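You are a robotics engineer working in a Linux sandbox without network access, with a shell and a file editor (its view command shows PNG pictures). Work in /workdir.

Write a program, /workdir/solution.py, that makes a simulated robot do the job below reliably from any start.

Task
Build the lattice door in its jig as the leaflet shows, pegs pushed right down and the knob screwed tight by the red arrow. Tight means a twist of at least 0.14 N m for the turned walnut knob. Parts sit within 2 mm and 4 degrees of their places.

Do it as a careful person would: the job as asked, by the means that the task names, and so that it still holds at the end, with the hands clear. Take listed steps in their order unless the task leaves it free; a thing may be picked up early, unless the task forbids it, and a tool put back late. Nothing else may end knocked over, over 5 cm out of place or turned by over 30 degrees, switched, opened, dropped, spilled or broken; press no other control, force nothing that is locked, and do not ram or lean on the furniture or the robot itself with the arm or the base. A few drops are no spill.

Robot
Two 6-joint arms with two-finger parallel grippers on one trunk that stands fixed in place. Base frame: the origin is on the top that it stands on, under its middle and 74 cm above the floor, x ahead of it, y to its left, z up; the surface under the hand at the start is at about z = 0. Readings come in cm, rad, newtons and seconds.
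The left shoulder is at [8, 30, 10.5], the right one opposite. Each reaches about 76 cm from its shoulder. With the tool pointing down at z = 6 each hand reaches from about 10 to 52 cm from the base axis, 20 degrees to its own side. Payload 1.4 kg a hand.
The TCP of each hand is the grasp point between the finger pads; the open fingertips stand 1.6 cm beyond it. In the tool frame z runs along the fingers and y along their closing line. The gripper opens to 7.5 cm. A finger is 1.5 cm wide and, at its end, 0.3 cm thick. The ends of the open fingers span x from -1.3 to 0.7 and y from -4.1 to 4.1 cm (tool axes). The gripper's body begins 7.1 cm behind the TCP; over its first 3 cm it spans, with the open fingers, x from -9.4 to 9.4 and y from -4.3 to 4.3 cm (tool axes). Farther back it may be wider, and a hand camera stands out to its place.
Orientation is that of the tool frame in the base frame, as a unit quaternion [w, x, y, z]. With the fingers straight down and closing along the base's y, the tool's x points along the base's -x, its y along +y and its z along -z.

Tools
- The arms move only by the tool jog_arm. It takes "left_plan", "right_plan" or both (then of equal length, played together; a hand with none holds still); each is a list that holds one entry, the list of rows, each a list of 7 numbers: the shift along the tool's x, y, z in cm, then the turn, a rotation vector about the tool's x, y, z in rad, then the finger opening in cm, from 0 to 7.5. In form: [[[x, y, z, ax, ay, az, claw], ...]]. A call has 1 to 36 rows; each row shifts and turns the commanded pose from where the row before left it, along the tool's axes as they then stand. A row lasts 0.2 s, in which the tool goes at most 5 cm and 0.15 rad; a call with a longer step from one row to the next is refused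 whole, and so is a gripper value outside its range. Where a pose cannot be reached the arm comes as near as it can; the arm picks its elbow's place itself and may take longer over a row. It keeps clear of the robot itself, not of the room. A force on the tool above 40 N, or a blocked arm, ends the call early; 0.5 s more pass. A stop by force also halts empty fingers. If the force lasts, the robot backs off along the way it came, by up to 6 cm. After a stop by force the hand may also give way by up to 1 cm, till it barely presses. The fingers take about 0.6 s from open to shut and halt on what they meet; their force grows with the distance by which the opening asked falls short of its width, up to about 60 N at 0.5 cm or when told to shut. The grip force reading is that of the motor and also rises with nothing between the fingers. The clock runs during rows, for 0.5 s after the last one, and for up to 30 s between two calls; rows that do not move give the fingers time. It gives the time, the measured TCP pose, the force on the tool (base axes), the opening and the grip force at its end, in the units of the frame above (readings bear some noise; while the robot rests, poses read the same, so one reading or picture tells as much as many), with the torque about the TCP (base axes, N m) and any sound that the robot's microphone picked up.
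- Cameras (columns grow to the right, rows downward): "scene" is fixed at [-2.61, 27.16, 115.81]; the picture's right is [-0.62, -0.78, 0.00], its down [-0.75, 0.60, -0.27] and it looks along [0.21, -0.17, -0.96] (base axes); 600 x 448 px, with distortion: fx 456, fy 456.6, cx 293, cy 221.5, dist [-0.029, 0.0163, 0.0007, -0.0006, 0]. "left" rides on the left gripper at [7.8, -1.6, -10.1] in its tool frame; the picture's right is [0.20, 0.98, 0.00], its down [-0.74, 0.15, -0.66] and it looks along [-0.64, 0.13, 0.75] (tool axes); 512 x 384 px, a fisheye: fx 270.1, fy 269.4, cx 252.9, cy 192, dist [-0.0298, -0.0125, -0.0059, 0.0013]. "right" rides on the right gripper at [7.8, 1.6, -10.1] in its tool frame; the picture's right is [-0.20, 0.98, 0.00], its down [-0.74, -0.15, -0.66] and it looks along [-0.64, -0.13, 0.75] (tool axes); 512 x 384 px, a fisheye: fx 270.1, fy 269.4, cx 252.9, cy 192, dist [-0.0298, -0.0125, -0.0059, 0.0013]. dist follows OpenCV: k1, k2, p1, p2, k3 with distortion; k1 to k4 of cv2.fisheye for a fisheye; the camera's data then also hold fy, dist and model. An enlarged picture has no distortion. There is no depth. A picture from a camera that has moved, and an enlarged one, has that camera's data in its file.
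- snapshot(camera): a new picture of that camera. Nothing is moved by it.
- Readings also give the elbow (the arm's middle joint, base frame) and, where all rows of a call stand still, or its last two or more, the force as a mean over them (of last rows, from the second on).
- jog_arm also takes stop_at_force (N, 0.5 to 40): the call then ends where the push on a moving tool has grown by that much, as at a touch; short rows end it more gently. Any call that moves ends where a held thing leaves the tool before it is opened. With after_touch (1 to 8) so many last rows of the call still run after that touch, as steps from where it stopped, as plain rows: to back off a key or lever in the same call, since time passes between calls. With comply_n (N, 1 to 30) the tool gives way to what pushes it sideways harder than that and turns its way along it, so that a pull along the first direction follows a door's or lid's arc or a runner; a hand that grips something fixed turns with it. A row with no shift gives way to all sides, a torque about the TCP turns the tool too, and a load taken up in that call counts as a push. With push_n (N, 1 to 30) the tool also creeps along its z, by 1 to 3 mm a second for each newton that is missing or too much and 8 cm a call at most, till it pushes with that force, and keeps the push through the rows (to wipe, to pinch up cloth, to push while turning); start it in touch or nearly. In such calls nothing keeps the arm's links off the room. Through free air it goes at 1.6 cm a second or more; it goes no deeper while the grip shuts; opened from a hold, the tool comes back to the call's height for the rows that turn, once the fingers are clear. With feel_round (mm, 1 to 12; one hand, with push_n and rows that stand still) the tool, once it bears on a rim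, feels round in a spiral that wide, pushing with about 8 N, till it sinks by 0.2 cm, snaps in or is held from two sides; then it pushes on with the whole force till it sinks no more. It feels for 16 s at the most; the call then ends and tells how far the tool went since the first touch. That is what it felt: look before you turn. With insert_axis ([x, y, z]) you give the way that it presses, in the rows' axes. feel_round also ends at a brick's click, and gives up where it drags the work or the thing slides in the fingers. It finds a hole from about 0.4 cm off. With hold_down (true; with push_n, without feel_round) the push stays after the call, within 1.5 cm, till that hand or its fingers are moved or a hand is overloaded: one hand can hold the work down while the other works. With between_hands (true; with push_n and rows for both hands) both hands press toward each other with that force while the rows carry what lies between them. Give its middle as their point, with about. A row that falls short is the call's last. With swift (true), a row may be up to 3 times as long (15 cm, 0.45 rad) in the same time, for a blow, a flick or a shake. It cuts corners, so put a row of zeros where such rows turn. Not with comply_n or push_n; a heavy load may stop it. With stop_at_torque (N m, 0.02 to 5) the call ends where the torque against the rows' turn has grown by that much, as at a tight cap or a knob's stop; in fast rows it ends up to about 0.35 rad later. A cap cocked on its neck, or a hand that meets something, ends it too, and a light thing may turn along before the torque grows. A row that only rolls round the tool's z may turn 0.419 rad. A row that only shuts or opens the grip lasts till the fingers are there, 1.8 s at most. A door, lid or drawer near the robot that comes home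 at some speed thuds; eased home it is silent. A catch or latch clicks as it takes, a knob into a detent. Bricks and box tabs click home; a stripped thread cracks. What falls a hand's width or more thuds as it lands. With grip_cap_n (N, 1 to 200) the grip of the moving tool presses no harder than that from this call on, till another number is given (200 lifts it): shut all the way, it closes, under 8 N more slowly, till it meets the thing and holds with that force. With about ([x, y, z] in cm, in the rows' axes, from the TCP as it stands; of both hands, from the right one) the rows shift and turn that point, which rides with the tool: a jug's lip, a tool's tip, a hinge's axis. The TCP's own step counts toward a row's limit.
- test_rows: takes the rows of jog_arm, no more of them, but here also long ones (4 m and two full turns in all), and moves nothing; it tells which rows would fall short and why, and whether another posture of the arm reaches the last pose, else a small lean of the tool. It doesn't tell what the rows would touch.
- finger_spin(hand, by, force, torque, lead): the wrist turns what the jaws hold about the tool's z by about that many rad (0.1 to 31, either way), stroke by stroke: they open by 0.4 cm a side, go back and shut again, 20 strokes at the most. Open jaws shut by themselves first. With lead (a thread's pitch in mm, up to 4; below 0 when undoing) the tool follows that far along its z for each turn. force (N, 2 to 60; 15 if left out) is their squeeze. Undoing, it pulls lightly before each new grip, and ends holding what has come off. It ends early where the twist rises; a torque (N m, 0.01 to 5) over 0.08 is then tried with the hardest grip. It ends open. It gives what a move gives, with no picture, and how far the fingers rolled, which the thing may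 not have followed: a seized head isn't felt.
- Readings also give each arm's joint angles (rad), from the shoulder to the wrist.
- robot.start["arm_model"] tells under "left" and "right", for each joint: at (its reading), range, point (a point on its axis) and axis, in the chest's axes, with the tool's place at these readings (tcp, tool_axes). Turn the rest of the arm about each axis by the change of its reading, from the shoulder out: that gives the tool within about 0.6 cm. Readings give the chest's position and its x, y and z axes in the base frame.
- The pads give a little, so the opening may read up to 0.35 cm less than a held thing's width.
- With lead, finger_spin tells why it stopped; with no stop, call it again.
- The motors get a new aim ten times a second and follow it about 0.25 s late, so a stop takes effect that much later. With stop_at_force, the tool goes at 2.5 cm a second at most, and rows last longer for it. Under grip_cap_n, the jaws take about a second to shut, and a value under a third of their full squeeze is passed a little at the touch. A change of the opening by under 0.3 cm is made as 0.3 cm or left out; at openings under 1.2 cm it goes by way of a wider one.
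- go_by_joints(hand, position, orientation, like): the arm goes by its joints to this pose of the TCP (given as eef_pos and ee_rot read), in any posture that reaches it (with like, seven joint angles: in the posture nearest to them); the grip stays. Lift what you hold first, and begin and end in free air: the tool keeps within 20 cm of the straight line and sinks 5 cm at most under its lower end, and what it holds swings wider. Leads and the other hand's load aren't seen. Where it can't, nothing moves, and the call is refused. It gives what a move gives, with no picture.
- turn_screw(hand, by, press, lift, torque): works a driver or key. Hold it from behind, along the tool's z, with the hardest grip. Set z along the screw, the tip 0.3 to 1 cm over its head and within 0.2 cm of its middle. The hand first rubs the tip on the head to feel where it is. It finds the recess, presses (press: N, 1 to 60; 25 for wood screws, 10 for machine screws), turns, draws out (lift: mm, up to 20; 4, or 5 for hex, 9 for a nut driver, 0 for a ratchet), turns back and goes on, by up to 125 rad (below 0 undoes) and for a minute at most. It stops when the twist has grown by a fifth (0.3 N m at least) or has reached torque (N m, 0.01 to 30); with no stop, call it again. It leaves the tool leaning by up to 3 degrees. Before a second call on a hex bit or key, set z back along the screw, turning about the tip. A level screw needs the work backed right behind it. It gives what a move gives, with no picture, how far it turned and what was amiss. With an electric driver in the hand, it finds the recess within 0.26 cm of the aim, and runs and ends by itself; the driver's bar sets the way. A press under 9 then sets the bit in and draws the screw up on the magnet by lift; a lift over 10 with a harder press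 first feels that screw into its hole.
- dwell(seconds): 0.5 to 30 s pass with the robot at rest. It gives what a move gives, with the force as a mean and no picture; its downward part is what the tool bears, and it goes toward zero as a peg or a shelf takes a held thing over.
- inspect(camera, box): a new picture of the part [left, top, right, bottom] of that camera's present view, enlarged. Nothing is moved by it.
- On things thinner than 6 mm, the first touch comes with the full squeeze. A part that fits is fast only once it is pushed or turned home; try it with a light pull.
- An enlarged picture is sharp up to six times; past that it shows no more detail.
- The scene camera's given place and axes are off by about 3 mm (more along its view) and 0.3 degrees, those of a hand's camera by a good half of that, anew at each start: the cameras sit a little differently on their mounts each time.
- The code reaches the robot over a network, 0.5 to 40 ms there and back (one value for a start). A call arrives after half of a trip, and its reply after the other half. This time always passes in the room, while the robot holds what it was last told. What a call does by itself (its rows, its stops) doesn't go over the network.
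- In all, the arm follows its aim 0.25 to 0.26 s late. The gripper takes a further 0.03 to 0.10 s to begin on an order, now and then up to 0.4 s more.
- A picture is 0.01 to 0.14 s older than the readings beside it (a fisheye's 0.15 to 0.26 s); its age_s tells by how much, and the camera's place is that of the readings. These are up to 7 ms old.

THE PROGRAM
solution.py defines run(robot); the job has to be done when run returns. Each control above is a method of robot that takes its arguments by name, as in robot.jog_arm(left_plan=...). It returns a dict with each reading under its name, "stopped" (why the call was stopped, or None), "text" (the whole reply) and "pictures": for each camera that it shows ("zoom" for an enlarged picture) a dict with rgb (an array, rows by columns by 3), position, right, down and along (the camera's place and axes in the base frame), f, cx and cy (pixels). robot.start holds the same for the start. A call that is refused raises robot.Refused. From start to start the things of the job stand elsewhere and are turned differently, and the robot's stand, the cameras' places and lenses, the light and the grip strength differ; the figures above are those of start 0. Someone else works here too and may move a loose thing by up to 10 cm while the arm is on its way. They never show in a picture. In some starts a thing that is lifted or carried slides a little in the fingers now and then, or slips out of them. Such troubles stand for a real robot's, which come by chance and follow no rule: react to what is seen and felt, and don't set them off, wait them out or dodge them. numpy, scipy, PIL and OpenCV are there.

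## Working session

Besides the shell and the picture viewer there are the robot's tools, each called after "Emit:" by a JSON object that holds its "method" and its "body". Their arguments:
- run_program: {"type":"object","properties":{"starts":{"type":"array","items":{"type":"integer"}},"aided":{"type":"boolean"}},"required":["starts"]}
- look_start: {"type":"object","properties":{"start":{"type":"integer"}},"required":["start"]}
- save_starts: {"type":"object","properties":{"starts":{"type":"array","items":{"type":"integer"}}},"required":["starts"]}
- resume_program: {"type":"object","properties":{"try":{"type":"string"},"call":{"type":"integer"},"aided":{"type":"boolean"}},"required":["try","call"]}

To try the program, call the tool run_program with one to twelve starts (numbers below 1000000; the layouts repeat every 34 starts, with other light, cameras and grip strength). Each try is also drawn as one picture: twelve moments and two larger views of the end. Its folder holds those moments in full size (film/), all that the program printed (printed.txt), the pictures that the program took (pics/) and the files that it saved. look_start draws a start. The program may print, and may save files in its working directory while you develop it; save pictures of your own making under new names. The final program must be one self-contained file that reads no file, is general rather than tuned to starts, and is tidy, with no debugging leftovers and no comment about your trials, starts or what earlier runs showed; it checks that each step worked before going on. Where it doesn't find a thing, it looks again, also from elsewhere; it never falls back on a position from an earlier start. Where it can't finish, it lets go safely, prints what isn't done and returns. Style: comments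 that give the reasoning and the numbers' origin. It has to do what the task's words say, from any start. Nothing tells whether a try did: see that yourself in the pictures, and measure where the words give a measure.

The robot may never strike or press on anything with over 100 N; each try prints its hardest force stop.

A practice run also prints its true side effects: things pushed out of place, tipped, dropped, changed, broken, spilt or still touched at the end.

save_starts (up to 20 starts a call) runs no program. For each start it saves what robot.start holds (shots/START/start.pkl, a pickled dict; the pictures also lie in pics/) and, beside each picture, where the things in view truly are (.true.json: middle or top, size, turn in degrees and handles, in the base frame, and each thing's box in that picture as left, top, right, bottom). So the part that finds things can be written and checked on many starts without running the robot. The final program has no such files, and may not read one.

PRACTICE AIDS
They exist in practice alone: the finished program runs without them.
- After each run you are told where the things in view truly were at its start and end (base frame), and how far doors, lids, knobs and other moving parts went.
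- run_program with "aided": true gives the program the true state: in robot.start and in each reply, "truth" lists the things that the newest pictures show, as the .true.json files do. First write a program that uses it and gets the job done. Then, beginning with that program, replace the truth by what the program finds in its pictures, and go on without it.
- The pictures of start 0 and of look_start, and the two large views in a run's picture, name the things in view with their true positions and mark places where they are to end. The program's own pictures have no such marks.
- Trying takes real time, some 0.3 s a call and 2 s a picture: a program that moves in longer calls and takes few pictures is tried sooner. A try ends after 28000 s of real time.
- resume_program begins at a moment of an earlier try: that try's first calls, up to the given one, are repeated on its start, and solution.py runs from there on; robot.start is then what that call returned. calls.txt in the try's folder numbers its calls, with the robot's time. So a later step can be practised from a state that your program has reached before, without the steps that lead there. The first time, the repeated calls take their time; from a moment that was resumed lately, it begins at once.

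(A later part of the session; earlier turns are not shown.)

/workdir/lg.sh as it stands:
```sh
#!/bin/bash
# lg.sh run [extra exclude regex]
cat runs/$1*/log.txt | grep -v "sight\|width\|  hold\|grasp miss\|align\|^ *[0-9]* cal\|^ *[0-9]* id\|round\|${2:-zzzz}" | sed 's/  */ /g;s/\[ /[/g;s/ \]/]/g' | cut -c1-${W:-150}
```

```bash
cd /workdir; cat parts/50_survey.py
```

```text
# ------------------------------------------------------------------------------------------ finding things

class Map:
    """A grid of points over a part of the bench, on which views are laid together."""

    def __init__(self, frame, low, high, cell, height):
        xs, ys = np.arange(low[0], high[0], cell), np.arange(low[1], high[1], cell)
        self.cell, self.shape = cell, (len(xs), len(ys))
        grid = np.stack([*np.meshgrid(xs, ys, indexing="ij"), np.full(self.shape, height)], axis=-1)
        self.points = apply(frame, grid.reshape(-1, 3))

    def blend(self, views, features, bodies=()):
        """features(view, colours) at each point, from the steepest view that sees it, and where any does."""
        total, best = None, np.full(len(self.points), 0.35)
        for view in views:
            pixels = view.project(self.points)
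            steep = unit(view.camera[:3, 3] - self.points)[:, 2]
            seen = np.flatnonzero(view.inside(pixels) & (steep > best))
            seen = seen[~view.hidden(self.points[seen], bodies)]
            values = features(view, view.colours(pixels.reshape(*self.shape, 2)).reshape(-1, 3)[seen])
            total = np.zeros((len(best), values.shape[1]), np.float32) if total is None else total
            total[seen], best[seen] = values, steep[seen]
        return total.reshape(*self.shape, -1), best.reshape(self.shape) > 0.35

    def find_plate(self, views, half, sign):
        """The likeliest pose, up to a half turn, of a rectangle that is warmer (sign 1) or colder (-1) in
        colour than each of its four borders, and by how much."""
        span = COLOURS[PLY, :2] - COLOURS[BLUE, :2]
        warmth, seen = self.blend(views, lambda view, rgb: chroma(rgb)[:, :2] @ span[:, None] / (span @ span))
        warmth, seen = sign * warmth[..., 0] * seen, seen.astype(np.float32)
        size = math.ceil((math.hypot(*half) + 3) / self.cell)
        u, v = np.mgrid[-size:size + 1, -size:size + 1] * self.cell
        best = (-1.0, None)
        for yaw in np.arange(-math.pi / 2, math.pi / 2 - 0.01, math.pi / 16):
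            x, y = u * math.cos(yaw) + v * math.sin(yaw), v * math.cos(yaw) - u * math.sin(yaw)
            along, across = np.abs(x) < half[0], np.abs(y) < half[1]
            masks = [along & across] + [across & (np.abs(x - s * (half[0] + 1.2)) < 1.2) for s in (-1, 1)]
            masks += [along & (np.abs(y - s * (half[1] + 1.2)) < 1.2) for s in (-1, 1)]
            kernels = [(mask / mask.sum()).astype(np.float32) for mask in masks]
            shares = np.array([cv2.filter2D(seen, -1, k, borderType=cv2.BORDER_CONSTANT) for k in kernels])
            means = np.array([cv2.filter2D(warmth, -1, k, borderType=cv2.BORDER_CONSTANT) for k in kernels])
            means /= np.maximum(shares, 0.01)
            merit = np.where(shares.min(axis=0) > 0.35, means[0] - (means[1:].max(axis=0) + means[1:].mean(axis=0)) / 2, -1)
            if merit.max() > best[0]:
                best = (float(merit.max()), pose(self.points[merit.argmax()] * [1, 1, 0], rot(yaw * Z)))
        return best


def sample(view, points):
    """The median colour of those points that show."""
    points = points[view.inside(view.project(points)) & ~view.hidden(points)]
    return np.median(view.colours(view.project(points)[None])[0], axis=0) if len(points) > 2 else None


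def learn_colours(view, jig):
    grid = np.array([(x, y, BOARD) for x in np.arange(-11, 11.1, 0.5) for y in np.arange(-13, 13.1, 0.5)])
    x, y = np.abs(grid[:, :2]).T
    colours = [sample(view, apply(jig, grid[mask])) for mask in ((x > 7.8) & (y < 7.5) | (y > 10.2) & (x < 5),
                                                                 (x < 6) & (y < 8.5))]
    if all(colour is not None for colour in colours):
        view.palette.learn(*colours)


def spot_jig(view):
    """The jig's pose as this view has it, if it shows: a cold panel on warm plywood, and the red arrow."""
    eye = view.camera[:3, 3]
    contrast, jig = Map(np.eye(4), eye - 55, eye + 55, 0.6, 1.4).find_plate([view], (6.9, 9.4), -1)
    if contrast < 0.4:
        return None
    learn_colours(view, jig)
    fit = match([view], [(JIG, jig)], jig, [0.8, 0.8, 0.8, 0.04, 0.04, 0.08])
    log("spot %.2f %.2f" % (contrast, fit.score), deg(untwist(fit.motion @ jig)))  #DBG
    dump("spot", view, fit)  #DBG
    if fit.score < 0.18:
        return None
    ends = [fit.motion @ jig @ turned(k * math.pi * Z) for k in (0, 1)]
    colours = [sample(view, apply(end, [(-11.5 + 0.2 * a, 0.2 * b, BOARD) for a, b in CORNERS])) for end in ends]
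    red = [0.5 if colour is None else (chroma(colour) - view.palette.offset)[0] for colour in colours]
    return ends[int(np.argmax(red))] if abs(red[0] - red[1]) > 0.2 else None


def level(where):
    return pose(where[:3, 3] * [1, 1, 0], rot(heading(where[:3, 0]) * Z))


def find_jig(bench):
    """Look down on the middle of the arms' reach, from side to side. Returns the arm that saw the jig."""
    for distance, y in itertools.product((36, 30), (12, -12, 24, -24, 2, -2)):
        arm, area = bench.arms[y > 0], [(31 + 11 * a, y + 13 * b, 1) for a, b in CORNERS]
        jig = spot_jig(bench.view(arm)) if bench.go_to_one(arm, bench.vantages(arm, area, distance)) else None
        if jig is not None:
            bench.jig = level(jig)
            return arm
    raise Trouble("the jig is not to be seen")


def calibrate(bench, arm, landmarks, count):
    """Look at the landmarks from postures that are as unlike as can be, which shows the joints' errors."""
    choices = [c for _, where in landmarks for distance in (21, 27, 35) for c in bench.vantages(arm, where[:3, 3], distance)]
    been, good = [arm.q], 0
    for _ in range(2 * count):
        choices.sort(key=lambda c: -min(np.abs(c[1] - q) @ [2, 1, 1, 1, 1, 0.7] for q in been) + 3 * c[0][2, 2])
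        if good == count or not bench.go_to_one(arm, choices):
            break
        been.append(arm.q)
        before = arm.tool  #DBG
        fit = arm.locate([bench.view(arm)], landmarks)
        log("cal", arm.name, fit and "%.2f %d" % (fit.score, fit.support), deg(untwist(inv(before) @ arm.tool)))  #DBG
        good += fit is not None
    if good < 3:
        raise Trouble(f"the {arm.name} camera does not make out the jig")


def set_up(bench, arm):
    """Teach an arm its camera's colours and mount, and its own errors."""
    for distance in (30, 36, 42, 26):
        if bench.go_to_one(arm, bench.vantages(arm, bench.jig[:3, 3], distance)):
            jig = spot_jig(bench.view(arm))
            if jig is not None:
                arm.errors[18:20] += bench.jig[:2, 3] - jig[:2, 3]
                break
    else:
        raise Trouble(f"the {arm.name} camera does not find the jig")
    arm.find_mount()
    view = bench.view(arm)
    if arm.locate([view], [(JIG, bench.jig)]):
        learn_colours(view, bench.jig)
    calibrate(bench, arm, [(JIG, bench.jig)], 5)


def scan(bench, targets, distance=28):
    """A wide view of each target, taken by the nearer hand."""
    views = []
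    for arm in bench.arms:
        for target in targets:
            if arm is min(bench.arms, key=lambda a: np.linalg.norm(a.foot - target)):
                if bench.go_to_one(arm, bench.vantages(arm, target, distance) + bench.vantages(arm, target, distance + 8)):
                    views.append(bench.view(arm))
    return views


def bench_map(bench, cell, middle=(0, 0, 0), radius=200):
    """A map of the bench's top within a square about a point."""
    middle, (low, high) = apply(inv(bench.jig), middle)[:2], np.transpose([BENCH_X, BENCH_Y])
    return Map(bench.jig, np.clip(middle - radius, low, high - 5), np.clip(middle + radius, low + 5, high), cell, 0.6)


def best_views(views, points, bodies=()):
    """The views in order of how fully, how steeply and from how near they show these points."""
    def merit(view):
        shown = view.inside(view.project(points), 4) & ~view.hidden(points, bodies)
        sight = view.camera[:3, 3] - points.mean(axis=0)
        return shown.mean() ** 3 * unit(sight)[2] / np.linalg.norm(sight)
    return sorted(views, key=merit, reverse=True)


def find_tray(bench, views):
    chart = bench_map(bench, 0.6)
    for view in views:
        view.blockers.append((JIG, bench.jig, 0.3))
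    _, tray = chart.find_plate(views, TRAY.high[:2], 1)
    for view in views:
        view.blockers.pop()
    if tray is not None:
        view = best_views(views, apply(tray, [(a * 11, b * 13, 1) for a, b in CORNERS] + [Z]))[0]
        ends = [tray @ turned(k * math.pi * Z) for k in (0, 1)]
        fits = [match([view], [(TRAY, end)], end, [0.6, 0.6, 0.1, 0.005, 0.005, 0.06]) for end in ends]
        fit, end = max(zip(fits, ends), key=lambda pair: pair[0].score)
        log("tray", [round(f.score, 2) for f in fits], deg(untwist(inv(bench.jig) @ fit.motion @ end)))  #DBG
        if fit.score > 0.15:
            bench.tray = level(fit.motion @ end)


def find_leaflet(bench, views):
    """The leaflet is the one large pale patch. Its foot is the straight stretch of the patch's near edge."""
    chart = bench_map(bench, 0.4)
    chart.points[:, 2] = 0
    pale, _ = chart.blend(views, lambda view, rgb: view.palette.shares(rgb)[:, [WHITE, MAPLE]].sum(axis=1, keepdims=True))
    patch = cv2.morphologyEx((cv2.blur(pale[..., 0], (3, 3)) > 0.6).astype(np.uint8), cv2.MORPH_OPEN, np.ones((5, 5)))
    patch[:int(-BENCH_X[0] / chart.cell)] = 0
    columns = np.flatnonzero(patch.any(axis=0))
    edge = chart.points.reshape(*chart.shape, 3)[patch.argmax(axis=0)[columns], columns]
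    foot = edge[:0]
    for a, b in zip(edge, edge[40:]):
        on_line = edge[np.abs(np.cross(edge - a, unit(b - a))[:, 2]) < 0.5]
        foot = max(foot, on_line, key=len)
    if len(foot) * chart.cell > 25:
        # It is an A3 sheet that leans back by 30 degrees; the box also takes in the fold behind it.
        middle, axes = (foot[0] + foot[-1]) / 2, rot((heading(foot[-1] - foot[0]) - math.pi / 2) * Z)
        half = max(21.5, np.linalg.norm(foot[-1] - foot[0]) / 2, 43 - np.linalg.norm(foot[-1] - foot[0]) / 2)
        bench.leaflet = (pose(middle, axes @ rot(0.52 * Y)) @ pose((7.7, 0, 15)), (8, half, 16))
        log("leaflet", apply(inv(bench.jig), middle), half)  #DBG


def strongest_strip(points, width):
    """Among scattered points, the straight unbroken strip of this width that holds the most. Returns its
    middle, heading and length, and which points are in it."""
    angles = np.arange(120) * math.pi / 120
    across = (points[:, :2] - points[:, :2].mean(axis=0)) @ np.array([-np.sin(angles), np.cos(angles)])
    bins = np.round((across - across.min()) / 0.1).astype(int)
    counts = np.array([np.bincount(column, minlength=bins.max() + 1) for column in bins.T], np.float32)
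    counts = cv2.blur(cv2.blur(counts, (int(width / 0.1) | 1, 1), borderType=cv2.BORDER_CONSTANT), (5, 1))
    angle, offset = np.unravel_index(counts.argmax(), counts.shape)
    inside = np.abs(bins[:, angle] - offset) * 0.1 <= width / 2 + 0.1
    along = points @ [math.cos(angles[angle]), math.sin(angles[angle]), 0]
    ordered = np.sort(along[inside])
    run = max(np.split(ordered, np.flatnonzero(np.diff(ordered) > 1.5) + 1), key=len)
    inside &= (along >= run[0]) & (along <= run[-1])
    middle = points[inside].mean(axis=0)
    middle += ((run[0] + run[-1]) / 2 - along[inside].mean()) * rot(angles[angle] * Z)[:, 0]
    return middle, angles[angle], run[-1] - run[0] + 0.2, inside


def rest_on(ground, middle, yaw, kind, rest, overhang=0.3):
    """The pose of a part that lies in one of its rests along a heading over a point. Like any straight thing,
    it bears on the highest line between two points of the ground to either side of its middle."""
    corners, axes = np.vstack([apply(rest, block.corners) for block in kind.shape.blocks]), rot(yaw * Z)
    half = max(corners[:, 0].max() - overhang, 0.1)
    spots = np.linspace(-half, half, 2 * math.ceil(half / 0.4) + 2)
    heights = ground.heights(middle + np.outer(spots, axes[:, 0]))
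    near, far = np.split(np.array([spots, heights]), 2, axis=1)
    slopes = (far[1] - near[1][:, None]) / (far[0] - near[0][:, None])
    levels = near[1][:, None] - slopes * near[0][:, None] - 1e-3 * np.abs(slopes)
    slope = slopes.flat[levels.argmax()] * (not kind.round)
    return pose((*middle[:2], levels.max() - corners[:, 2].min()), axes @ rot(-math.atan(slope) * Y)) @ rest


def resting(ground, middle, yaw, kind, rest):
    """The poses that such a part may have: its ends may or may not reach a step, and a peg may be in a hole."""
    where, other = (rest_on(ground, middle, yaw, kind, rest, overhang) for overhang in (0.2, 1.3))
    if kind is PEG and abs(rest[2, 2]) > 0.9 and where[2, 3] > 3:
        return [where, shifted(where, -1.0 * Z)]
    return [where, other] if gap(where, other)[0] > 0.1 else [where]


def guesses(ground, material, middle, yaw, length):
    """The kinds of part, with poses, that might show as this strip."""
    for kind in KINDS:
        for rest in kind.rests if kind.material == material else ():
            half = np.abs(rest[:3, :3]) @ kind.half
            # A part may show shorter where it is hidden, and longer by its height in a slanting view.
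            spare = 2 * half[0] - length
            if -1.5 - 1.5 * half[2] < spare < 1.5 + 0.9 * half[0]:
                for shift in (0,) if abs(spare) < 1 else (-spare / 2, 0, spare / 2):
                    for where in resting(ground, middle + shift * rot(yaw * Z)[:, 0], yaw, kind, rest):
                        yield kind, where


def seated(ground, kind, where, eye):
    """A single view tells depth badly: move a fitted pose along the line of sight till it rests on the ground.
    Returns that pose, if it is near, and how far the part's ends had to go."""
    frame, sight = axis_frame(kind, where), where[:3, 3] - eye
    rest = max(kind.rests, key=lambda r: (r[2, 2] * where[2, 2] + (frame @ r)[0, 2] * where[0, 2] + (frame @ r)[1, 2] * where[1, 2])
               if kind.round else np.sum((kind.twins @ inv(where) @ frame @ r)[:, range(3), range(3)], axis=1).max())
    options = []
    for option in resting(ground, where[:3, 3], heading(frame[:3, 0]), kind, rest):
        option = shifted(option, sight * [1, 1, 0] * (option[2, 3] - where[2, 3]) / sight[2])
        option = min(option @ kind.twins, key=lambda twin: gap(twin, where)[1])
        distance, angle = gap(option, where)
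        options.append((distance + np.abs((option - where)[2, :3]) @ kind.half * 0.7, option))
    distance, option = min(options, key=lambda pair: pair[0])
    return (option if distance < 1.1 else where), distance


def axis_frame(kind, where):
    """A level frame at a part's middle, with its x along the part."""
    axis = where[:3, 2] if kind.round else where[:3, 0]
    return pose(where[:3, 3], rot(heading(axis) * Z))


def filling(view, shape, where, others):
    """The pixels that a shape covers, one in four of them, with the material that it shows at each."""
    labels = np.full(view.rgb.shape[:2], OTHER, np.uint8)
    for block in shape.blocks:
        corners = apply(where, block.corners)
        hull = cv2.convexHull(np.round(8 * view.project(corners)).astype(np.int32))
        cv2.fillConvexPoly(labels, hull, block.material, shift=3)
    rows, columns = 2 * np.argwhere(labels[::2, ::2] != OTHER).T
    pixels = np.column_stack([columns, rows])
    seen = ~view.hidden(view.on_level(pixels, where[2, 3] + 0.2), others)
    return view.rgb[rows[seen], columns[seen]], labels[rows[seen], columns[seen]]


def weigh(view, kind, where, doubt, others):
    """Fit a part to a view. Returns the evidence for it and its pose. The evidence, in pixels along the part,
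    is that of the edges that agree and of the inside that has the right colour, less what fails to show."""
    fit = match([view], [(kind.shape, where)], axis_frame(kind, where), doubt, others)
    where = fit.motion @ where
    colours, labels = filling(view, kind.shape, where, others)
    if not fit.traces or len(labels) < 8:
        return -1.0, where, fit
    trace, own = fit.traces[0], np.sum(view.palette.shares(colours) * KIN[labels], axis=1).mean()
    outline = trace.outline * trace.length
    edges = (trace.agreed - np.where(trace.outline, 0.22, 0.06)) @ trace.length
    fit.own = own, edges / (outline.sum() + 30)  #DBG
    if own < 0.45 or edges < 0.08 * (outline.sum() + 30):
        return -1.0, where, fit
    # Where a whole stretch of the part shows no outline on either side, the part is not there.
    stretch = ((apply(inv(where), trace.points)[:, 0] + 15) / 1.5).astype(int)
    lengths = np.bincount(stretch, outline)
    missing = lengths @ (np.bincount(stretch, outline * trace.agreed) < 0.15 * lengths)
    return edges - 2 * missing + (own - 0.7) * outline.sum(), where, fit


def right_way_round(views, kind, where, others):
    """A long part fills the same box after a half turn about any axis. With the pose held fast, the edges that
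    these four share count alike, and the notches and laps decide."""
    turns, merits = [np.eye(4)] + [turned(math.pi * axis) for axis in (X, Y, Z)], np.zeros(4)
    for view in views:
        fitted = match([view], [(kind.shape, where)], where, [0.15, 0.15, 0.15, 0.02, 0.01, 0.01], others).motion @ where
        for k, turn in enumerate(turns):
            fit = match([view], [(kind.shape, fitted @ turn)], where, [0.02] + [1e-3] * 2 + [1e-4] * 3, others)
            merits[k] += sum((trace.agreed - np.where(trace.outline, 0.3, 0.15)) @ trace.length for trace in fit.traces)
    log("   round", kind.name, merits.astype(int))  #DBG
    return where @ turns[merits.argmax()]


def has_stud(view, stile):
    """Whether brass shows where the stud of an upright stile would stand."""
    points = np.array(list(itertools.product(*[np.linspace(-0.7, 0.7, 15)] * 2, [1.2])))
    shares = view.palette.shares(view.colours(view.project(apply(stile, points))[None]))[0]
    return np.mean(shares[:, BRASS] > 0.6) > 0.06


Strip = collections.namedtuple("Strip", "material middle yaw length")


def axis_points(strip, beyond=0.0):
    return strip.middle + np.outer(np.linspace(-1, 1, 9) * (strip.length / 2 + beyond), rot(strip.yaw * Z)[:, 0])


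def find_strips(bench, views, middle=(0, 0, 0), radius=200):
    """Strips of the parts' colours that these views show, apart from the parts that are known."""
    chart = bench_map(bench, 0.2 if radius > 8 else 0.1, middle, radius)
    chart.points[:, 2] += Room(bench.fixtures(combs=False)).heights(chart.points)
    known = [(thing.kind.shape, thing.pose, 0.35) for thing in [*bench.placed.values(), *bench.loose]]
    if bench.leaflet:
        known.append((Shape([box(*np.outer(bench.leaflet[1], (-1, 1)), WHITE)], spacing=50), bench.leaflet[0], 0.3))
    shares, _ = chart.blend(views, lambda view, rgb: view.palette.shares(rgb)[:, [CHERRY, MAPLE, WALNUT]], known)
    cherry, maple, walnut = (cv2.blur(shares[..., k], (3, 3)) for k in range(3))
    # Walnut that stands on wood shines as red as cherry, but cherry parts are all broad.
    broad = cv2.morphologyEx((cherry > 0.5).astype(np.uint8), cv2.MORPH_OPEN, np.ones((int(1.2 / chart.cell),) * 2))
    slim = (cherry + walnut > 0.5) & (cv2.dilate(broad, np.ones((int(1.8 / chart.cell),) * 2)) == 0)
    for material, mask, width, least in ((CHERRY, broad > 0, 2.8, 8), (MAPLE, maple > 0.5, 0.8, 1.5), (WALNUT, slim, 0.9, 0.35)):
        count, labels = cv2.connectedComponents(cv2.dilate(mask.astype(np.uint8), np.ones((5, 5))))
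        for label in range(1, count):
            points = chart.points[(mask & (labels == label)).ravel()]
            while len(points):
                *strip, inside = strongest_strip(points, width)
                if inside.sum() * chart.cell ** 2 < least:
                    break
                yield Strip(material, *strip)
                local = (points - strip[0]) @ rot(strip[1] * Z)
                points = points[(np.abs(local[:, 0]) > strip[2] / 2 + 0.6) | (np.abs(local[:, 1]) > width / 2 + 0.6)]


def covers(thing, point):
    return np.all(np.abs(apply(inv(thing.pose), point)) < thing.kind.half + 0.7)


def overlap(a, b):
    one, other = carried(a.pose, a.kind.spheres), carried(b.pose, b.kind.spheres)
    return np.mean(np.min(cdist(one[:, :3], other[:, :3]) - one[:, 3:] - other[:, 3], axis=1) < 0.3) > 0.3


def examine(bench, seed):
    """Look at a strip from half a radian to either side, where notches show as gaps and a standing peg differs
    from a lying one, and add the parts that it is made of."""
    arm = min(bench.arms, key=lambda a: np.linalg.norm(a.foot - seed.middle))
    ends, views = axis_points(seed, 2.5), []
    for slant in (-0.55, 0.55):
        side = rot(seed.yaw * Z) @ rot(slant * X) @ Z
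        if any(bench.go_to_one(arm, bench.vantages(arm, ends, distance + 0.3 * seed.length, side)) for distance in (17, 23, 30)):
            views.append(bench.view(arm, np.vstack([ends + 2.5 * way for way in (X, Y, -X, -Y, Z)])))
            views[-1].seed = seed  #DBG
    for thing in make_out(bench, views, seed):
        if not thing.kind.round:
            arm.locate(views[-1:], [(thing.kind.shape, thing.pose)], bench.bodies(-0.25), looseness(arm, thing, 0.3))


def looseness(arm, thing, doubt):
    """The covariance of a loose part's pose in a tool's frame: if it lies level, its height is known."""
    slanted = np.abs(thing.pose[2, :3]).max() < 0.9998
    return spread(inv(arm.tool) @ axis_frame(thing.kind, thing.pose),
                  [doubt, doubt, *([0.15, 0.1, 0.03] if slanted else [0.03, 0.004, 0.004]), doubt / max(thing.kind.half[0], 2)])


def make_out(bench, views, seed):
    """Each guess that fits one view is tried in the other; those that fit both and rest on the ground win."""
    ground, others, found = Room(bench.fixtures(combs=False)), bench.bodies(-0.25), []
    for view, other in zip(views, views[::-1]):
        for strip in find_strips(bench, [view], seed.middle, seed.length / 2 + 5):
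            if strip.material != seed.material or cdist(axis_points(strip), axis_points(seed)).min() > 2:
                continue
            doubt = [0.5, 0.35, 0.2, 0.1, 0.02 + 0.1 / strip.length, 0.02 + 0.2 / strip.length]
            tried = [(*weigh(view, kind, where, doubt, others)[:2], kind) for kind, where in guesses(ground, *strip)]
            for evidence, where, kind in sorted(tried, key=lambda entry: -entry[0])[:4]:
                if evidence > 0:
                    more, second, fit = weigh(other, kind, where, [0.25] * 3 + [0.05, 0.02, 0.02], others)
                    rest, afloat = seated(ground, kind, blend(where, second, 0.5), (view.camera + other.camera)[:3, 3] / 2)
                    unseen = other.hidden(apply(where, kind.spheres[:, :3]), others).mean() > 0.6
                    if more > 0 or unseen:
                        doubtful = (gap(where, second)[0] / 1.2) ** 2 + np.clip((afloat - 0.5) / 1.4, 0, 0.7) ** 2
                        found.append(((evidence + max(more, 0)) * math.exp(-doubtful), Thing(kind, rest)))
                        found[-1][1].dbg = other, fit, (int(evidence), int(more), round(gap(where, second)[0], 1), round(afloat, 1))  #DBG
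    found.sort(key=lambda entry: -entry[0])
    log("id", seed.middle, [(t.kind.name[:5], face(t), int(e), t.dbg[2]) for e, t in found[:5]])  #DBG
    things = []
    for _, thing in found:
        if not any(overlap(thing, known) or overlap(known, thing) for known in bench.loose + things):
            if thing.kind.half[0] > 5:
                thing.pose = right_way_round(views, thing.kind, thing.pose, others)
            if thing.kind in (STUDDED, PLAIN) and thing.pose[2, 2] > 0.9:
                thing.kind = STUDDED if any(has_stud(view, thing.pose) for view in views) else PLAIN
            things.append(thing)
            dump("id", *thing.dbg[:2]); del thing.dbg  #DBG
    bench.loose += things
    return things


def examine_all(bench, seeds):
    """Examine the seeds hand by hand, the nearest one next, but for those that a found part explains."""
    seeds, last = list(seeds), bench.arms[0].tool[:3, 3]
    while seeds:
        seed = seeds.pop(int(np.argmin([np.linalg.norm(s.middle - last) + 100 * (s.middle[1] > 0) for s in seeds])))
        if not any(thing.kind.material == seed.material and covers(thing, seed.middle) for thing in bench.loose):
            examine(bench, seed)
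            last = seed.middle


def survey(bench):
    """Look over the whole bench, each time from other places, and examine all that is not known yet."""
    shift = (0, 1, -1)[bench.surveys % 3]
    bench.surveys += 1
    xs, ys = np.add((-22, 0, 21), -5 * abs(shift)), np.linspace(BENCH_Y[0] + 12, BENCH_Y[1] - 12, 6) + 6 * shift
    views = scan(bench, [apply(bench.jig, (x, y, 0)) for k, y in enumerate(ys) for x in xs[::(-1) ** k]])
    if bench.tray is None:
        find_tray(bench, views)
    if bench.leaflet is None:
        find_leaflet(bench, views)
    examine_all(bench, find_strips(bench, views))
    inventory(bench)  #DBG
    bench.scan = [v.number for v in views]  #DBG


def look_round(bench, place):
    """Find what lies unknown within 18 cm of a place."""
    examine_all(bench, find_strips(bench, scan(bench, [place * [1, 1, 0]]), place, 18))
    inventory(bench)  #DBG
```

```bash
cd /workdir; W=170 ./lg.sh 029_start2 "refit\|side\|  review\|above\|^ *[0-9]*  *\[" | head -120; echo; W=300 ./lg.sh 029_start12 | tail -8;  W=300 ./lg.sh 029_start7 | tail -8
```

```text
 0 spot 0.77 0.49 [33.488 21.462 -0.541 -0.488 0.855 -2.033]
 3 spot 0.70 0.63 [33.733 20.937 0.099 -1.184 0.903 -1.362]
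 3 left mount 0.32 [-0.264 -0.115 0.148 -0.005 0.106 0.005]
 17 spot 0.71 0.71 [33.556 22.154 0.275 0.574 0.573 -0.18]
 18 right mount 0.29 [0.134 0.162 0.149 0.096 0.097 -0.115]
 52 tray [0.5, 0.23] [-0.449 -31.548 0.201 0.053 0.197 0.526]
 52 leaflet [18.4 2.6 0.] 21.79151113351079
 165 CHECKPOINT 160 surveyed
 165 studded stile left cost 0.1 [26.887 41.451 0.8] None
 178 watched True
 178 attempt 0 [1 -1 1] [0. 0. 0. 0. 0. 0.]
 192 seen [0.4 0.6 0.2] far [0.8 0.3] roll -0.2
 198 plain stile left cost 0.1 [34.204 47.726 0.8] None
 210 watched True
 210 attempt 0 [1 -1 1] [0. 0. 0. 0. 0. 0.]
 224 seen [0.6 0.7 0.] far [0.7 -0.1] roll -0.4
 229 rail left cost 1.6 [31.061 52.887 0.8] [21.811 58.901 0.8]
 239 set down [0.076 -0.1 0.277 -0.134 -0.285 0.012]
 240 rail left cost 0.1 [21.828 59.025 0.8] None
 252 watched True
 252 attempt 0 [1 1 1] [0. 0. 0. 0. 0. 0.]
 266 seen [0.8 -0.1 0.9] far [-0.1 -0.1] roll -0.2
 272 rail left cost 0.6 [30.674 69.927 0.8] None
 283 watched True
 283 attempt 0 [1 1 1] [0. 0. 0. 0. 0. 0.]
 297 attempt 1 [-1 1 1] [0.098 -0.066 -0.2 0.089 -0.56 0.046]
 311 seen [0.1 -0.1 1.] far [-0.5 0.8] roll 0.6
 318 peg right cost 0.0 [25.904 -30.136 1.4] None
 326 watched False
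 326 attempt 0 [1 1 1] [0. 0. 0. 0. 0. 0.]
 342 seen [0. 0.8 1.2] far [0.8 1.2] roll 0.6
 348 peg right cost 1.5 [33.571 -22.304 2.32] [16.681 -0.955 1.4]
 358 set down [0.018 -0.039 0.336 0.144 -0.277 0.062]
 359 peg left cost 0.0 [16.699 -0.994 1.4] None
 370 watched True
 370 attempt 0 [1 1 1] [0. 0. 0. 0. 0. 0.]
 386 seen [0.2 0.2 1.2] far [0.2 1.2] roll -0.0
 392 peg right cost 1.5 [20.706 -20.32 2.3] [16.681 -0.955 1.4]
 401 set down [0.02 -0.037 0.303 0.062 -0.196 -0.092]
 402 peg left cost 0.0 [16.701 -0.991 1.4] None
 414 watched True
 414 attempt 0 [1 1 1] [0. 0. 0. 0. 0. 0.]
 429 seen [-0.4 -0.3 4.8] far [-0.3 4.8] roll -0.0
 434 seen [-0.3 -0.3 1.5] far [-0.3 1.5] roll -0.0
 526 TROUBLE no peg was to be had
 526 TROUBLE no peg was to be had
 527 long bar left cost 0.1 [31.947 -1.168 1.5] None
 539 watched True
 539 attempt 0 [1 1 1] [0. 0. 0. 0. 0. 0.]
 558 seen [-1. 0.6 2.4] far [0.5 1.5] roll -0.3
 564 seen [-1. 0.5 0.3] far [-0. -0.5] roll -0.3
 566 attempt 1 [-1 1 1] [0.096 -0.212 -0.469 0.54 -0.439 0.505]
 585 seen [0.9 0.6 0.5] far [0.4 0.4] roll -0.8
 591 long bar right cost 1.6 [46.478 -23.286 0.6] [13.683 -0.848 0.6]
 604 set down [-0.012 0.004 0.361 0.161 -0.266 -0.08]
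 605 long bar left cost 0.1 [13.675 -0.858 0.6] None
 618 watched True
 618 attempt 0 [1 1 1] [0. 0. 0. 0. 0. 0.]
 639 seen [-0.6 0.1 5.1] far [0.1 2.] roll -0.5
 646 seen [-1.2 0.3 0.3] far [0.2 -0.1] roll -0.4
 648 attempt 1 [-1 1 1] [0.066 -0.233 -0.399 0.481 -0.511 0.448]
 671 seen [1.1 0. -0.3] far [0.4 0.2] roll -0.7
 678 short bar left cost 0.3 [29.257 -10.913 1.5] None
 691 watched True
 691 attempt 0 [1 1 1] [0. 0. 0. 0. 0. 0.]
 716 attempt 1 [-1 1 1] [-0.044 -0.328 -0.376 -0.038 -0.209 0.294]
 737 seen [-0.4 -0.4 0.4] far [-0.8 0.7] roll -0.4
 739 attempt 2 [1 1 1] [0.031 -0.266 -0.404 -0.153 -0.453 0.206]
 760 seen [0.3 -0.6 1.1] far [-0.7 1.7] roll -0.1
 766 seen [-0.2 -1. 0.8] far [-0.3 0.6] roll -0.1
 773 short bar left cost 0.3 [11.097 13.559 0.6] None
 784 watched True
 784 attempt 0 [1 1 1] [0. 0. 0. 0. 0. 0.]
 809 seen [-0.1 0.8 0.3] far [0.6 -0.2] roll 0.1
 811 attempt 1 [-1 1 1] [0.117 -0.369 -0.312 -0.009 -0.307 0.233]
 843 seen [0.3 0.6 0.3] far [1. 0.3] roll 0.1
 848 short bar left cost 0.6 [31.926 -4.193 1.5] None
 859 watched True
 859 attempt 0 [1 1 1] [0. 0. 0. 0. 0. 0.]
 880 seen [-0.5 -0.4 0.2] far [0.1 1.2] roll -0.4
 882 attempt 1 [-1 1 1] [0.127 -0.359 -0.343 -0.076 0.023 0.107]
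 900 seen [0.5 -0.2 2.] far [-0.1 0.5] roll -0.5
 905 seen [0. 0.1 0.1] far [-0.1 0.3] roll 0.1
 911 brace left cost 0.3 [18.506 -5.409 1.078] None
 920 watched True
 920 attempt 0 [1 1 1] [0. 0. 0. 0. 0. 0.]
 936 seen [-0.4 -0.3 0.2] far [-0.3 0.3] roll 0.4
 938 attempt 1 [-1 1 1] [0.169 -0.4 -0.337 0.201 0.123 0.303]
 953 seen [-0.4 -0.2 0.1] far [-0.2 0.3] roll 0.2
 959 brace right cost 4.4 [30.205 -27.441 0.6] [16.681 -0.955 0.6]
 967 set down [-0.099 -0.03 0.169 -0. 0.212 -0.173]
 968 brace left cost 2.8 [16.671 -1.058 0.6] None
 980 watched True
 980 attempt 0 [1 1 1] [0. 0. 0. 0. 0. 0.]
 997 seen [-1.2 0.6 2.4] far [-0. 2.6] roll 0.0
1004 seen [0.5 0.8 -0.2] far [0.7 -0.1] roll -0.2
1006 attempt 1 [-1 1 1] [0.05 -0.299 -0.454 -0.205 -0.052 0.655]
1024 seen [1.1 0.1 1.7] far [0.3 1.5] roll 0.0
1030 seen [0.4 0.5 -0.3] far [0.6 -0.1] roll 0.3
1037 brace right cost 1.9 [31.465 -17.299 1.5] [16.681 -0.955 0.6]
1047 set down [-0.058 -0.063 0.256 0.212 -0.209 0.166]
1048 brace left cost 0.3 [16.717 -1.032 0.6] None
1061 watched True
1061 attempt 0 [1 1 1] [0. 0. 0. 0. 0. 0.]
1079 seen [-1.1 1.7 0.2] far [1.3 0.5] roll 0.9
1082 attempt 1 [-1 1 1] [0.116 -0.23 -0.437 -0.094 0.03 0.448]
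1101 seen [1.2 0.5 -0.1] far [1. 0.3] roll 0.5
1108 TROUBLE no brace was to be had
1108 TROUBLE no brace was to be had
1108 knob left cost 0.6 [11.971 -16.582 1.25] None
1118 watched True
1118 attempt 0 [1 1 1] [0. 0. 0. 0. 0. 0.]
1134 attempt 1 [-1 1 1] [0.116 -0.373 -0.433 0.031 -0.134 0.457]
1149 attempt 2 [1 1 1] [0.117 -0.341 -0.597 0.002 0.052 0.485]
1164 attempt 3 [-1 1 1] [0.014 -0.332 -0.413 0.126 -0.128 0.573]
1179 attempt 4 [1 1 1] [0.024 -0.34 -0.594 -0.033 -0.127 0.566]
1194 attempt 5 [-1 1 1] [0.013 -0.37 -0.66 0.078 0.274 0.53]
1211 TROUBLE no fit
1222 set down [0.062 0.085 0.131 -0.085 -0.238 -0.042]
1223 knob left cost 0.0 [21.874 58.986 1.25] None

 54 tray [0.47, 0.26] [-0.631 -31.688 -0.142 -0.478 0.3 0.195]
 54 leaflet [20. -1.4 0.] 22.8317080544733
 170 [1, 1, 2, 2, 3, 4, 4, 1] bra+z(24,-35,0.6) lon+z(33,-38,1.5) bra+z(37,-35,0.6) sho+z(33,-44,1.5) bra+z(31,-47,1.5) sho+z(33,-50,1.5) peg+z(42,-56,2.3) peg+z(39,-63,2.3) peg+z(37,-66,1.4) peg+z(27,-71,1.4) kno+z(26,-60,2.1) lon+z(5,-53,0.6) sho+z(55,-55,0.6) bra+z(53,-66,0.6) stu+z(35,1,0.8) rai
 170 CHECKPOINT 159 surveyed
 171 studded stile right cost 0.1 [34.763 0.627 0.8] None
 171 TROUBLE no free way for the left arm
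 171 studded stile right cost 0.1 [34.763 0.627 0.8] None
 171 TROUBLE no free way for the left arm
 0 spot 0.55 0.45 [35.702 12.246 0.878 1.498 -4.591 -1.269]
 2 spot 0.73 0.67 [34.649 11.767 -0.267 1.002 -4.196 -2.021]
 2 left mount 0.30 [0.117 -0.061 0.081 -0.02 0.077 0.036]
```

View /workdir/runs/029_start2/film.png

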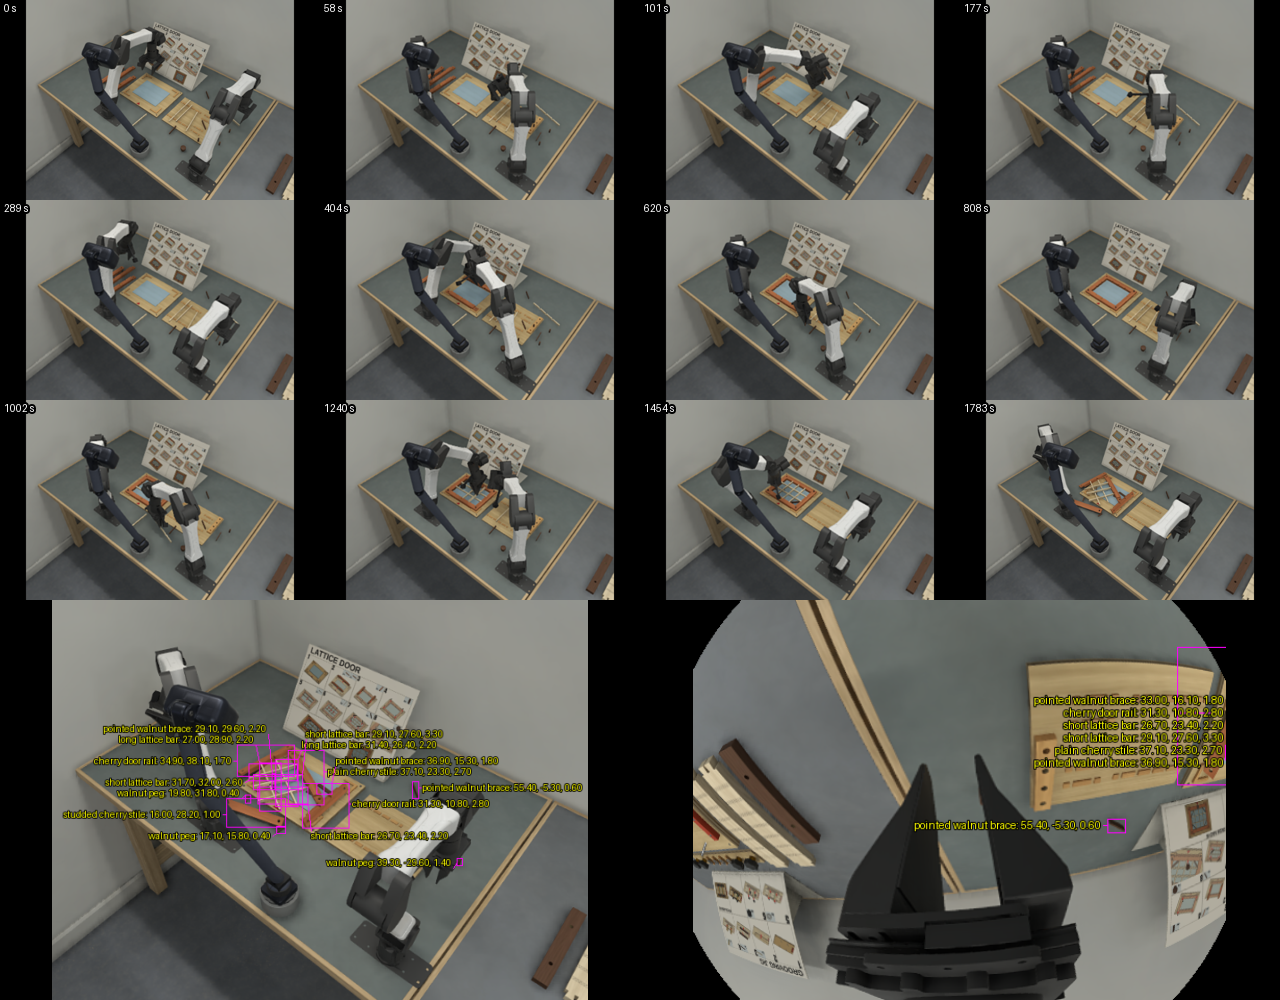

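```bash
cd /workdir; awk '/knob left cost 0.6/{f=1} f' runs/029_start2/log.txt | sed 's/  */ /g;s/\[ /[/g;s/ \]/]/g;s/ sd .*//' | cut -c1-140 | head -48; echo ....;  awk '/knob left cost 0.0/{f=1} f' runs/029_start2/log.txt | sed 's/  */ /g;s/\[ /[/g;s/ \]/]/g;s/ sd .*//' | cut -c1-140 | head -30; cat runs/029_start2/printed.txt | tail -20
```

```text
1108 knob left cost 0.6 [11.971 -16.582 1.25] None
1110 sight 0.51 58 [0.022 0.225 0.056 0.091 0.053 -0.33] arm [0.001 0.014 -0.225]
1111 sight 0.48 58 [-0.004 0.013 0.014 0.045 -0.004 -0.469] arm [-0.007 0.01 -0.032]
1113 grasp miss [0.01 -0.071 0.09 0.041 0.075 0.021] sag [0.397 -0.319 -0.454] [0.8, -0.6, 1.3]
1113 width 2.66 2.8 57.8
1114 hold 0.69 41 [-0.102 0.009 -0.242 0.357 0.76 0.275]
1118 watched True
1118 attempt 0 [1 1 1] [0. 0. 0. 0. 0. 0.]
1120 align 0.55 1158 [0.084 -0.013 -0.029] [0.008 0.008 0.009 0.035 0.07 0.028]
1121 side 0.61 1829 [-0.049 -0.027 -0.123] eye [-0.076 -0.796 0.6]
1121 hold 0.71 43 [0.023 0.004 0.012 -0.081 0.011 -0.018]
1121 hold 0.49 85 [-0.012 -0.01 -0.023 -0.338 -0.114 0.153]
1123 align 0.58 1015 [0.02 0.036 -0.001] [0.007 0.007 0.01 0.035 0.08 0.032]
1123 hold 0.55 41 [-0.013 0.003 0.013 0.237 0.013 0.291]
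1124 above [-0. -2. 11.1] far [-2. 11.1] roll -11.5
1125 [0.7 -2.2 6.2] far [-2.2 6.2] roll -11.5
1127 [1.2 4. 4.8] far [4. 4.8] roll -10.5
1129 [0.7 3.8 8.1] far [3.8 8.1] roll 0.6
1130 [1.2 3.1 7.7] far [3.1 7.7] roll 0.5
1133 [1.1 2.6 7.7] far [2.6 7.7] roll 0.6
1134 [-0.5 1. 21.] far [1. 21.] roll 0.4
1134 attempt 1 [-1 1 1] [0.116 -0.373 -0.433 0.031 -0.134 0.457]
1136 align 0.55 1111 [0.068 0.023 -0.017] [0.007 0.008 0.008 0.035 0.073 0.028]
1137 side 0.61 1796 [0.002 -0.006 0.011] eye [-0.082 -0.773 0.629]
1137 hold 0.70 42 [0.02 0.004 0.01 -0.096 0.158 -0.028]
1137 hold 0.47 82 [-0.012 -0.004 -0.021 0.051 -0.033 0.207]
1139 align 0.58 1015 [-0.014 -0.025 0.024] [0.007 0.007 0.01 0.035 0.083 0.033]
1139 hold 0.57 41 [-0.014 0.001 0.016 0.104 0.018 0.152]
1139 above [-0.3 -3.4 12.2] far [-3.4 12.2] roll -11.5
1141 [-0.7 -2.4 5.9] far [-2.4 5.9] roll -11.5
1142 [-1.3 4.2 4.8] far [4.2 4.8] roll -10.8
1144 [-0.9 4.2 7.6] far [4.2 7.6] roll 0.2
1145 [-1.3 3.4 7.3] far [3.4 7.3] roll 0.3
1147 [-0.9 2.8 7.4] far [2.8 7.4] roll 0.2
1149 [0.1 1. 20.1] far [1. 20.1] roll 0.3
1149 attempt 2 [1 1 1] [0.117 -0.341 -0.597 0.002 0.052 0.485]
1150 align 0.56 1120 [0.067 0.046 -0.035] [0.007 0.008 0.008 0.034 0.072 0.027]
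1151 side 0.60 1781 [0.005 -0.038 0.01] eye [-0.09 -0.772 0.629]
1151 hold 0.69 41 [0.031 0.005 0.002 -0.12 0.017 -0.027]
1151 hold 0.48 82 [-0.012 -0.008 -0.02 -0.299 -0.049 0.238]
1154 align 0.59 1011 [0.017 -0.017 0.021] [0.006 0.007 0.009 0.034 0.075 0.031]
1154 hold 0.59 42 [-0.016 0.005 0.016 0.212 0.038 0.301]
1154 above [0.7 -3.3 10.4] far [-3.3 10.4] roll -11.8
1155 [1.2 -3. 6.] far [-3. 6.] roll -11.6
1156 [1.8 6.4 5.4] far [6.4 5.4] roll -9.8
1158 [1.6 7.4 8.2] far [7.4 8.2] roll 1.2
1159 [2. 4.4 7.5] far [4.4 7.5] roll 0.9
1162 [1.1 1.9 7.6] far [1.9 7.6] roll 0.4
....
1223 knob left cost 0.0 [21.874 58.986 1.25] None
1224 TROUBLE the knob is not where it was
1234 id [21.01 61.085 0.6] [('knob', '-z', 852, (458, 423, 0.2, np.float64(0.4))), ('knob', '-z', 850, (463, 418, 0.2, np.float64(0.4))), ('
1234 [0, 1, 3, 0, 0, 0, 0, 1] pla-z(36,10,2.3) rai+z(25,20,2.6) rai+z(33,32,3.6) rai-z(42,21,3.6) kno-z(20,61,1.3)
```

```bash
cd /workdir; W=260 ./lg.sh 029_start13 "refit\|side\|  review\|above\|^ *[0-9]*  *\[" | grep -v "watched True" | cut -c1-260 | sed 's/\] \[.*\]$/]/' | head -120
```

```text
 0 spot 0.84 0.53 [34.308 22.769 -0.668 2.086 0.46 -0.464]
 2 spot 0.80 0.67 [33.483 22.751 -1.282 1.922 1.063 -1.028]
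 3 left mount 0.32 [0.373 -0.133 -0.251 0.006 0.056 0.015]
 16 spot 0.66 0.67 [34.009 22.807 0.668 0.986 -0.87 -0.234]
 17 right mount 0.31 [0.121 0.04 0.326 0. 0.153 -0.018]
 50 tray [0.49, 0.23]
 50 leaflet [22.8 1.2 0.] 22.719960552306677
 163 CHECKPOINT 160 surveyed
 164 studded stile left cost 0.1 [40.318 41.443 0.8] None
 175 attempt 0 [1 -1 1]
 188 seen [0. 0.4 -0.1] far [0.9 0.3] roll 0.1
 194 plain stile left cost 0.1 [37.769 50.341 0.8] None
 205 attempt 0 [1 -1 1]
 219 seen [0.7 0.8 -0.1] far [0.6 0.1] roll 0.0
 224 rail left cost 1.9 [41.844 66.592 0.8]
 234 set down [0.04 -0.089 0.025 -0.423 -0.498 0.257]
 235 rail left cost 0.1 [30.589 53.891 0.8] None
 247 attempt 0 [1 1 1]
 262 seen [0.6 -0.5 0.5] far [-1.1 -0.] roll 0.0
 334 TROUBLE no rail was to be had
 335 rail left cost 1.7 [9.708 70.269 0.8]
 348 set down [0.019 -0.075 0.268 -0.478 -0.537 0.1]
 350 rail left cost 0.1 [15.666 62.985 0.8] None
 361 attempt 0 [1 1 1]
 376 attempt 1 [-1 1 1]
 389 seen [0.9 -0.1 -0.1] far [-0.1 0.1] roll 0.6
 396 peg right cost 0.0 [33.927 -24.15 1.4] None
 404 watched False
 404 attempt 0 [1 1 1]
 418 seen [1.1 0.9 0.1] far [0.9 0.1] roll -0.1
 422 TROUBLE no peg was to be had
 422 TROUBLE no peg was to be had
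 422 TROUBLE no peg was to be had
 422 TROUBLE no peg was to be had
 422 TROUBLE no peg was to be had
 422 TROUBLE no peg was to be had
 423 long bar left cost 0.1 [15.671 8.525 0.6] None
 435 attempt 0 [1 1 1]
 453 seen [-1.4 0.9 1.3] far [-0.1 2.1] roll -0.5
 459 seen [-0. 1.2 -0.2] far [-0.1 -0.6] roll -0.2
 461 attempt 1 [-1 1 1]
 479 seen [0.8 -0.2 1.8] far [1. 2.1] roll -0.7
 484 seen [-0.9 -0.3 -0.8] far [0.5 -0.2] roll -0.6
 490 long bar left cost 0.1 [18.023 32.281 0.6] None
 503 attempt 0 [1 1 1]
 522 seen [0.1 0.7 1.6] far [0.1 0.9] roll -0.4
 528 seen [0.1 0.5 -0.1] far [-0.1 -0.2] roll -0.3
 529 attempt 1 [-1 1 1]
 548 seen [0.2 -0. -0.4] far [0.4 1.] roll -0.5
 555 short bar left cost 0.6 [33.299 -6.038 1.5] None
 568 attempt 0 [1 1 1]
 587 seen [-0.5 -0.2 2.6] far [0.5 3.3] roll -0.1
 593 seen [-0. 0.3 0.3] far [1. -0.8] roll 0.0
 594 attempt 1 [-1 1 1]
 613 seen [0.6 0.6 1.6] far [0.3 0.8] roll -0.2
 619 seen [0.3 0.5 -0.1] far [0.4 0.3] roll 0.0
 625 short bar left cost 1.1 [11.824 -4.976 0.6] None
 637 attempt 0 [1 1 1]
 665 seen [0.6 0.4 0.7] far [0.5 0.2] roll 0.2
 667 attempt 1 [-1 1 1]
 706 seen [0.6 0.6 1.5] far [0.5 0.4] roll 0.4
 713 short bar left cost 1.2 [33.203 -9.039 1.5] None
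 727 attempt 0 [1 1 1]
 750 seen [-0.7 -0.3 1.6] far [-0.1 2.7] roll 0.1
 758 seen [1. 0.3 0.6] far [0.2 -0.] roll -0.2
 759 attempt 1 [-1 1 1]
 786 seen [0.6 0.2 0.8] far [0.2 0.3] roll -0.3
 794 brace right cost 0.9 [30.108 -31.952 0.6] None
 804 attempt 0 [1 1 1]
 822 seen [1.5 0.2 -0.8] far [0.8 -1.4] roll 0.2
 824 attempt 1 [-1 1 1]
 840 attempt 2 [1 1 1]
 858 attempt 3 [-1 1 1]
 875 seen [-0.8 -0.6 -0.8] far [-0.7 0.6] roll 0.4
 881 brace left cost 0.9 [43.309 -2.677 1.5] None
 895 attempt 0 [1 1 1]
 913 seen [1.9 -1.3 1.] far [-1.3 0.3] roll -0.7
 915 attempt 1 [-1 1 1]
 931 seen [-2.6 -0.3 0.4] far [-1. 1.2] roll -0.2
 937 brace right cost 1.9 [40.081 -27.522 0.6]
 945 set down [0.037 0.018 0.183 0.048 -0.193 -0.073]
 946 brace left cost 0.3 [18.123 -0.063 0.6] None
 958 attempt 0 [1 1 1]
 974 seen [1.2 0.6 0.6] far [0.1 -0.] roll 0.2
 976 attempt 1 [-1 1 1]
 993 seen [0. 0.8 0.5] far [1. 1.] roll 0.2
 999 brace right cost 2.3 [51.7 -7.418 0.6]
1010 set down [0.165 0.014 0.137 -0.017 -0.498 -0.101]
1011 brace left cost 0.3 [18.175 0.054 0.6] None
1023 attempt 0 [1 1 1]
1037 attempt 1 [-1 1 1]
1052 attempt 2 [1 1 1]
1066 attempt 3 [-1 1 1]
1080 attempt 4 [1 1 1]
1094 attempt 5 [-1 1 1]
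1108 TROUBLE no fit
1115 set down [-0.835 1.822 1.505 -0.268 -0.379 0.317]
1116 brace left cost 0.3 [35.648 46.575 0.6] None
1144 TROUBLE no knob was to be had
1144 TROUBLE no knob was to be had
```

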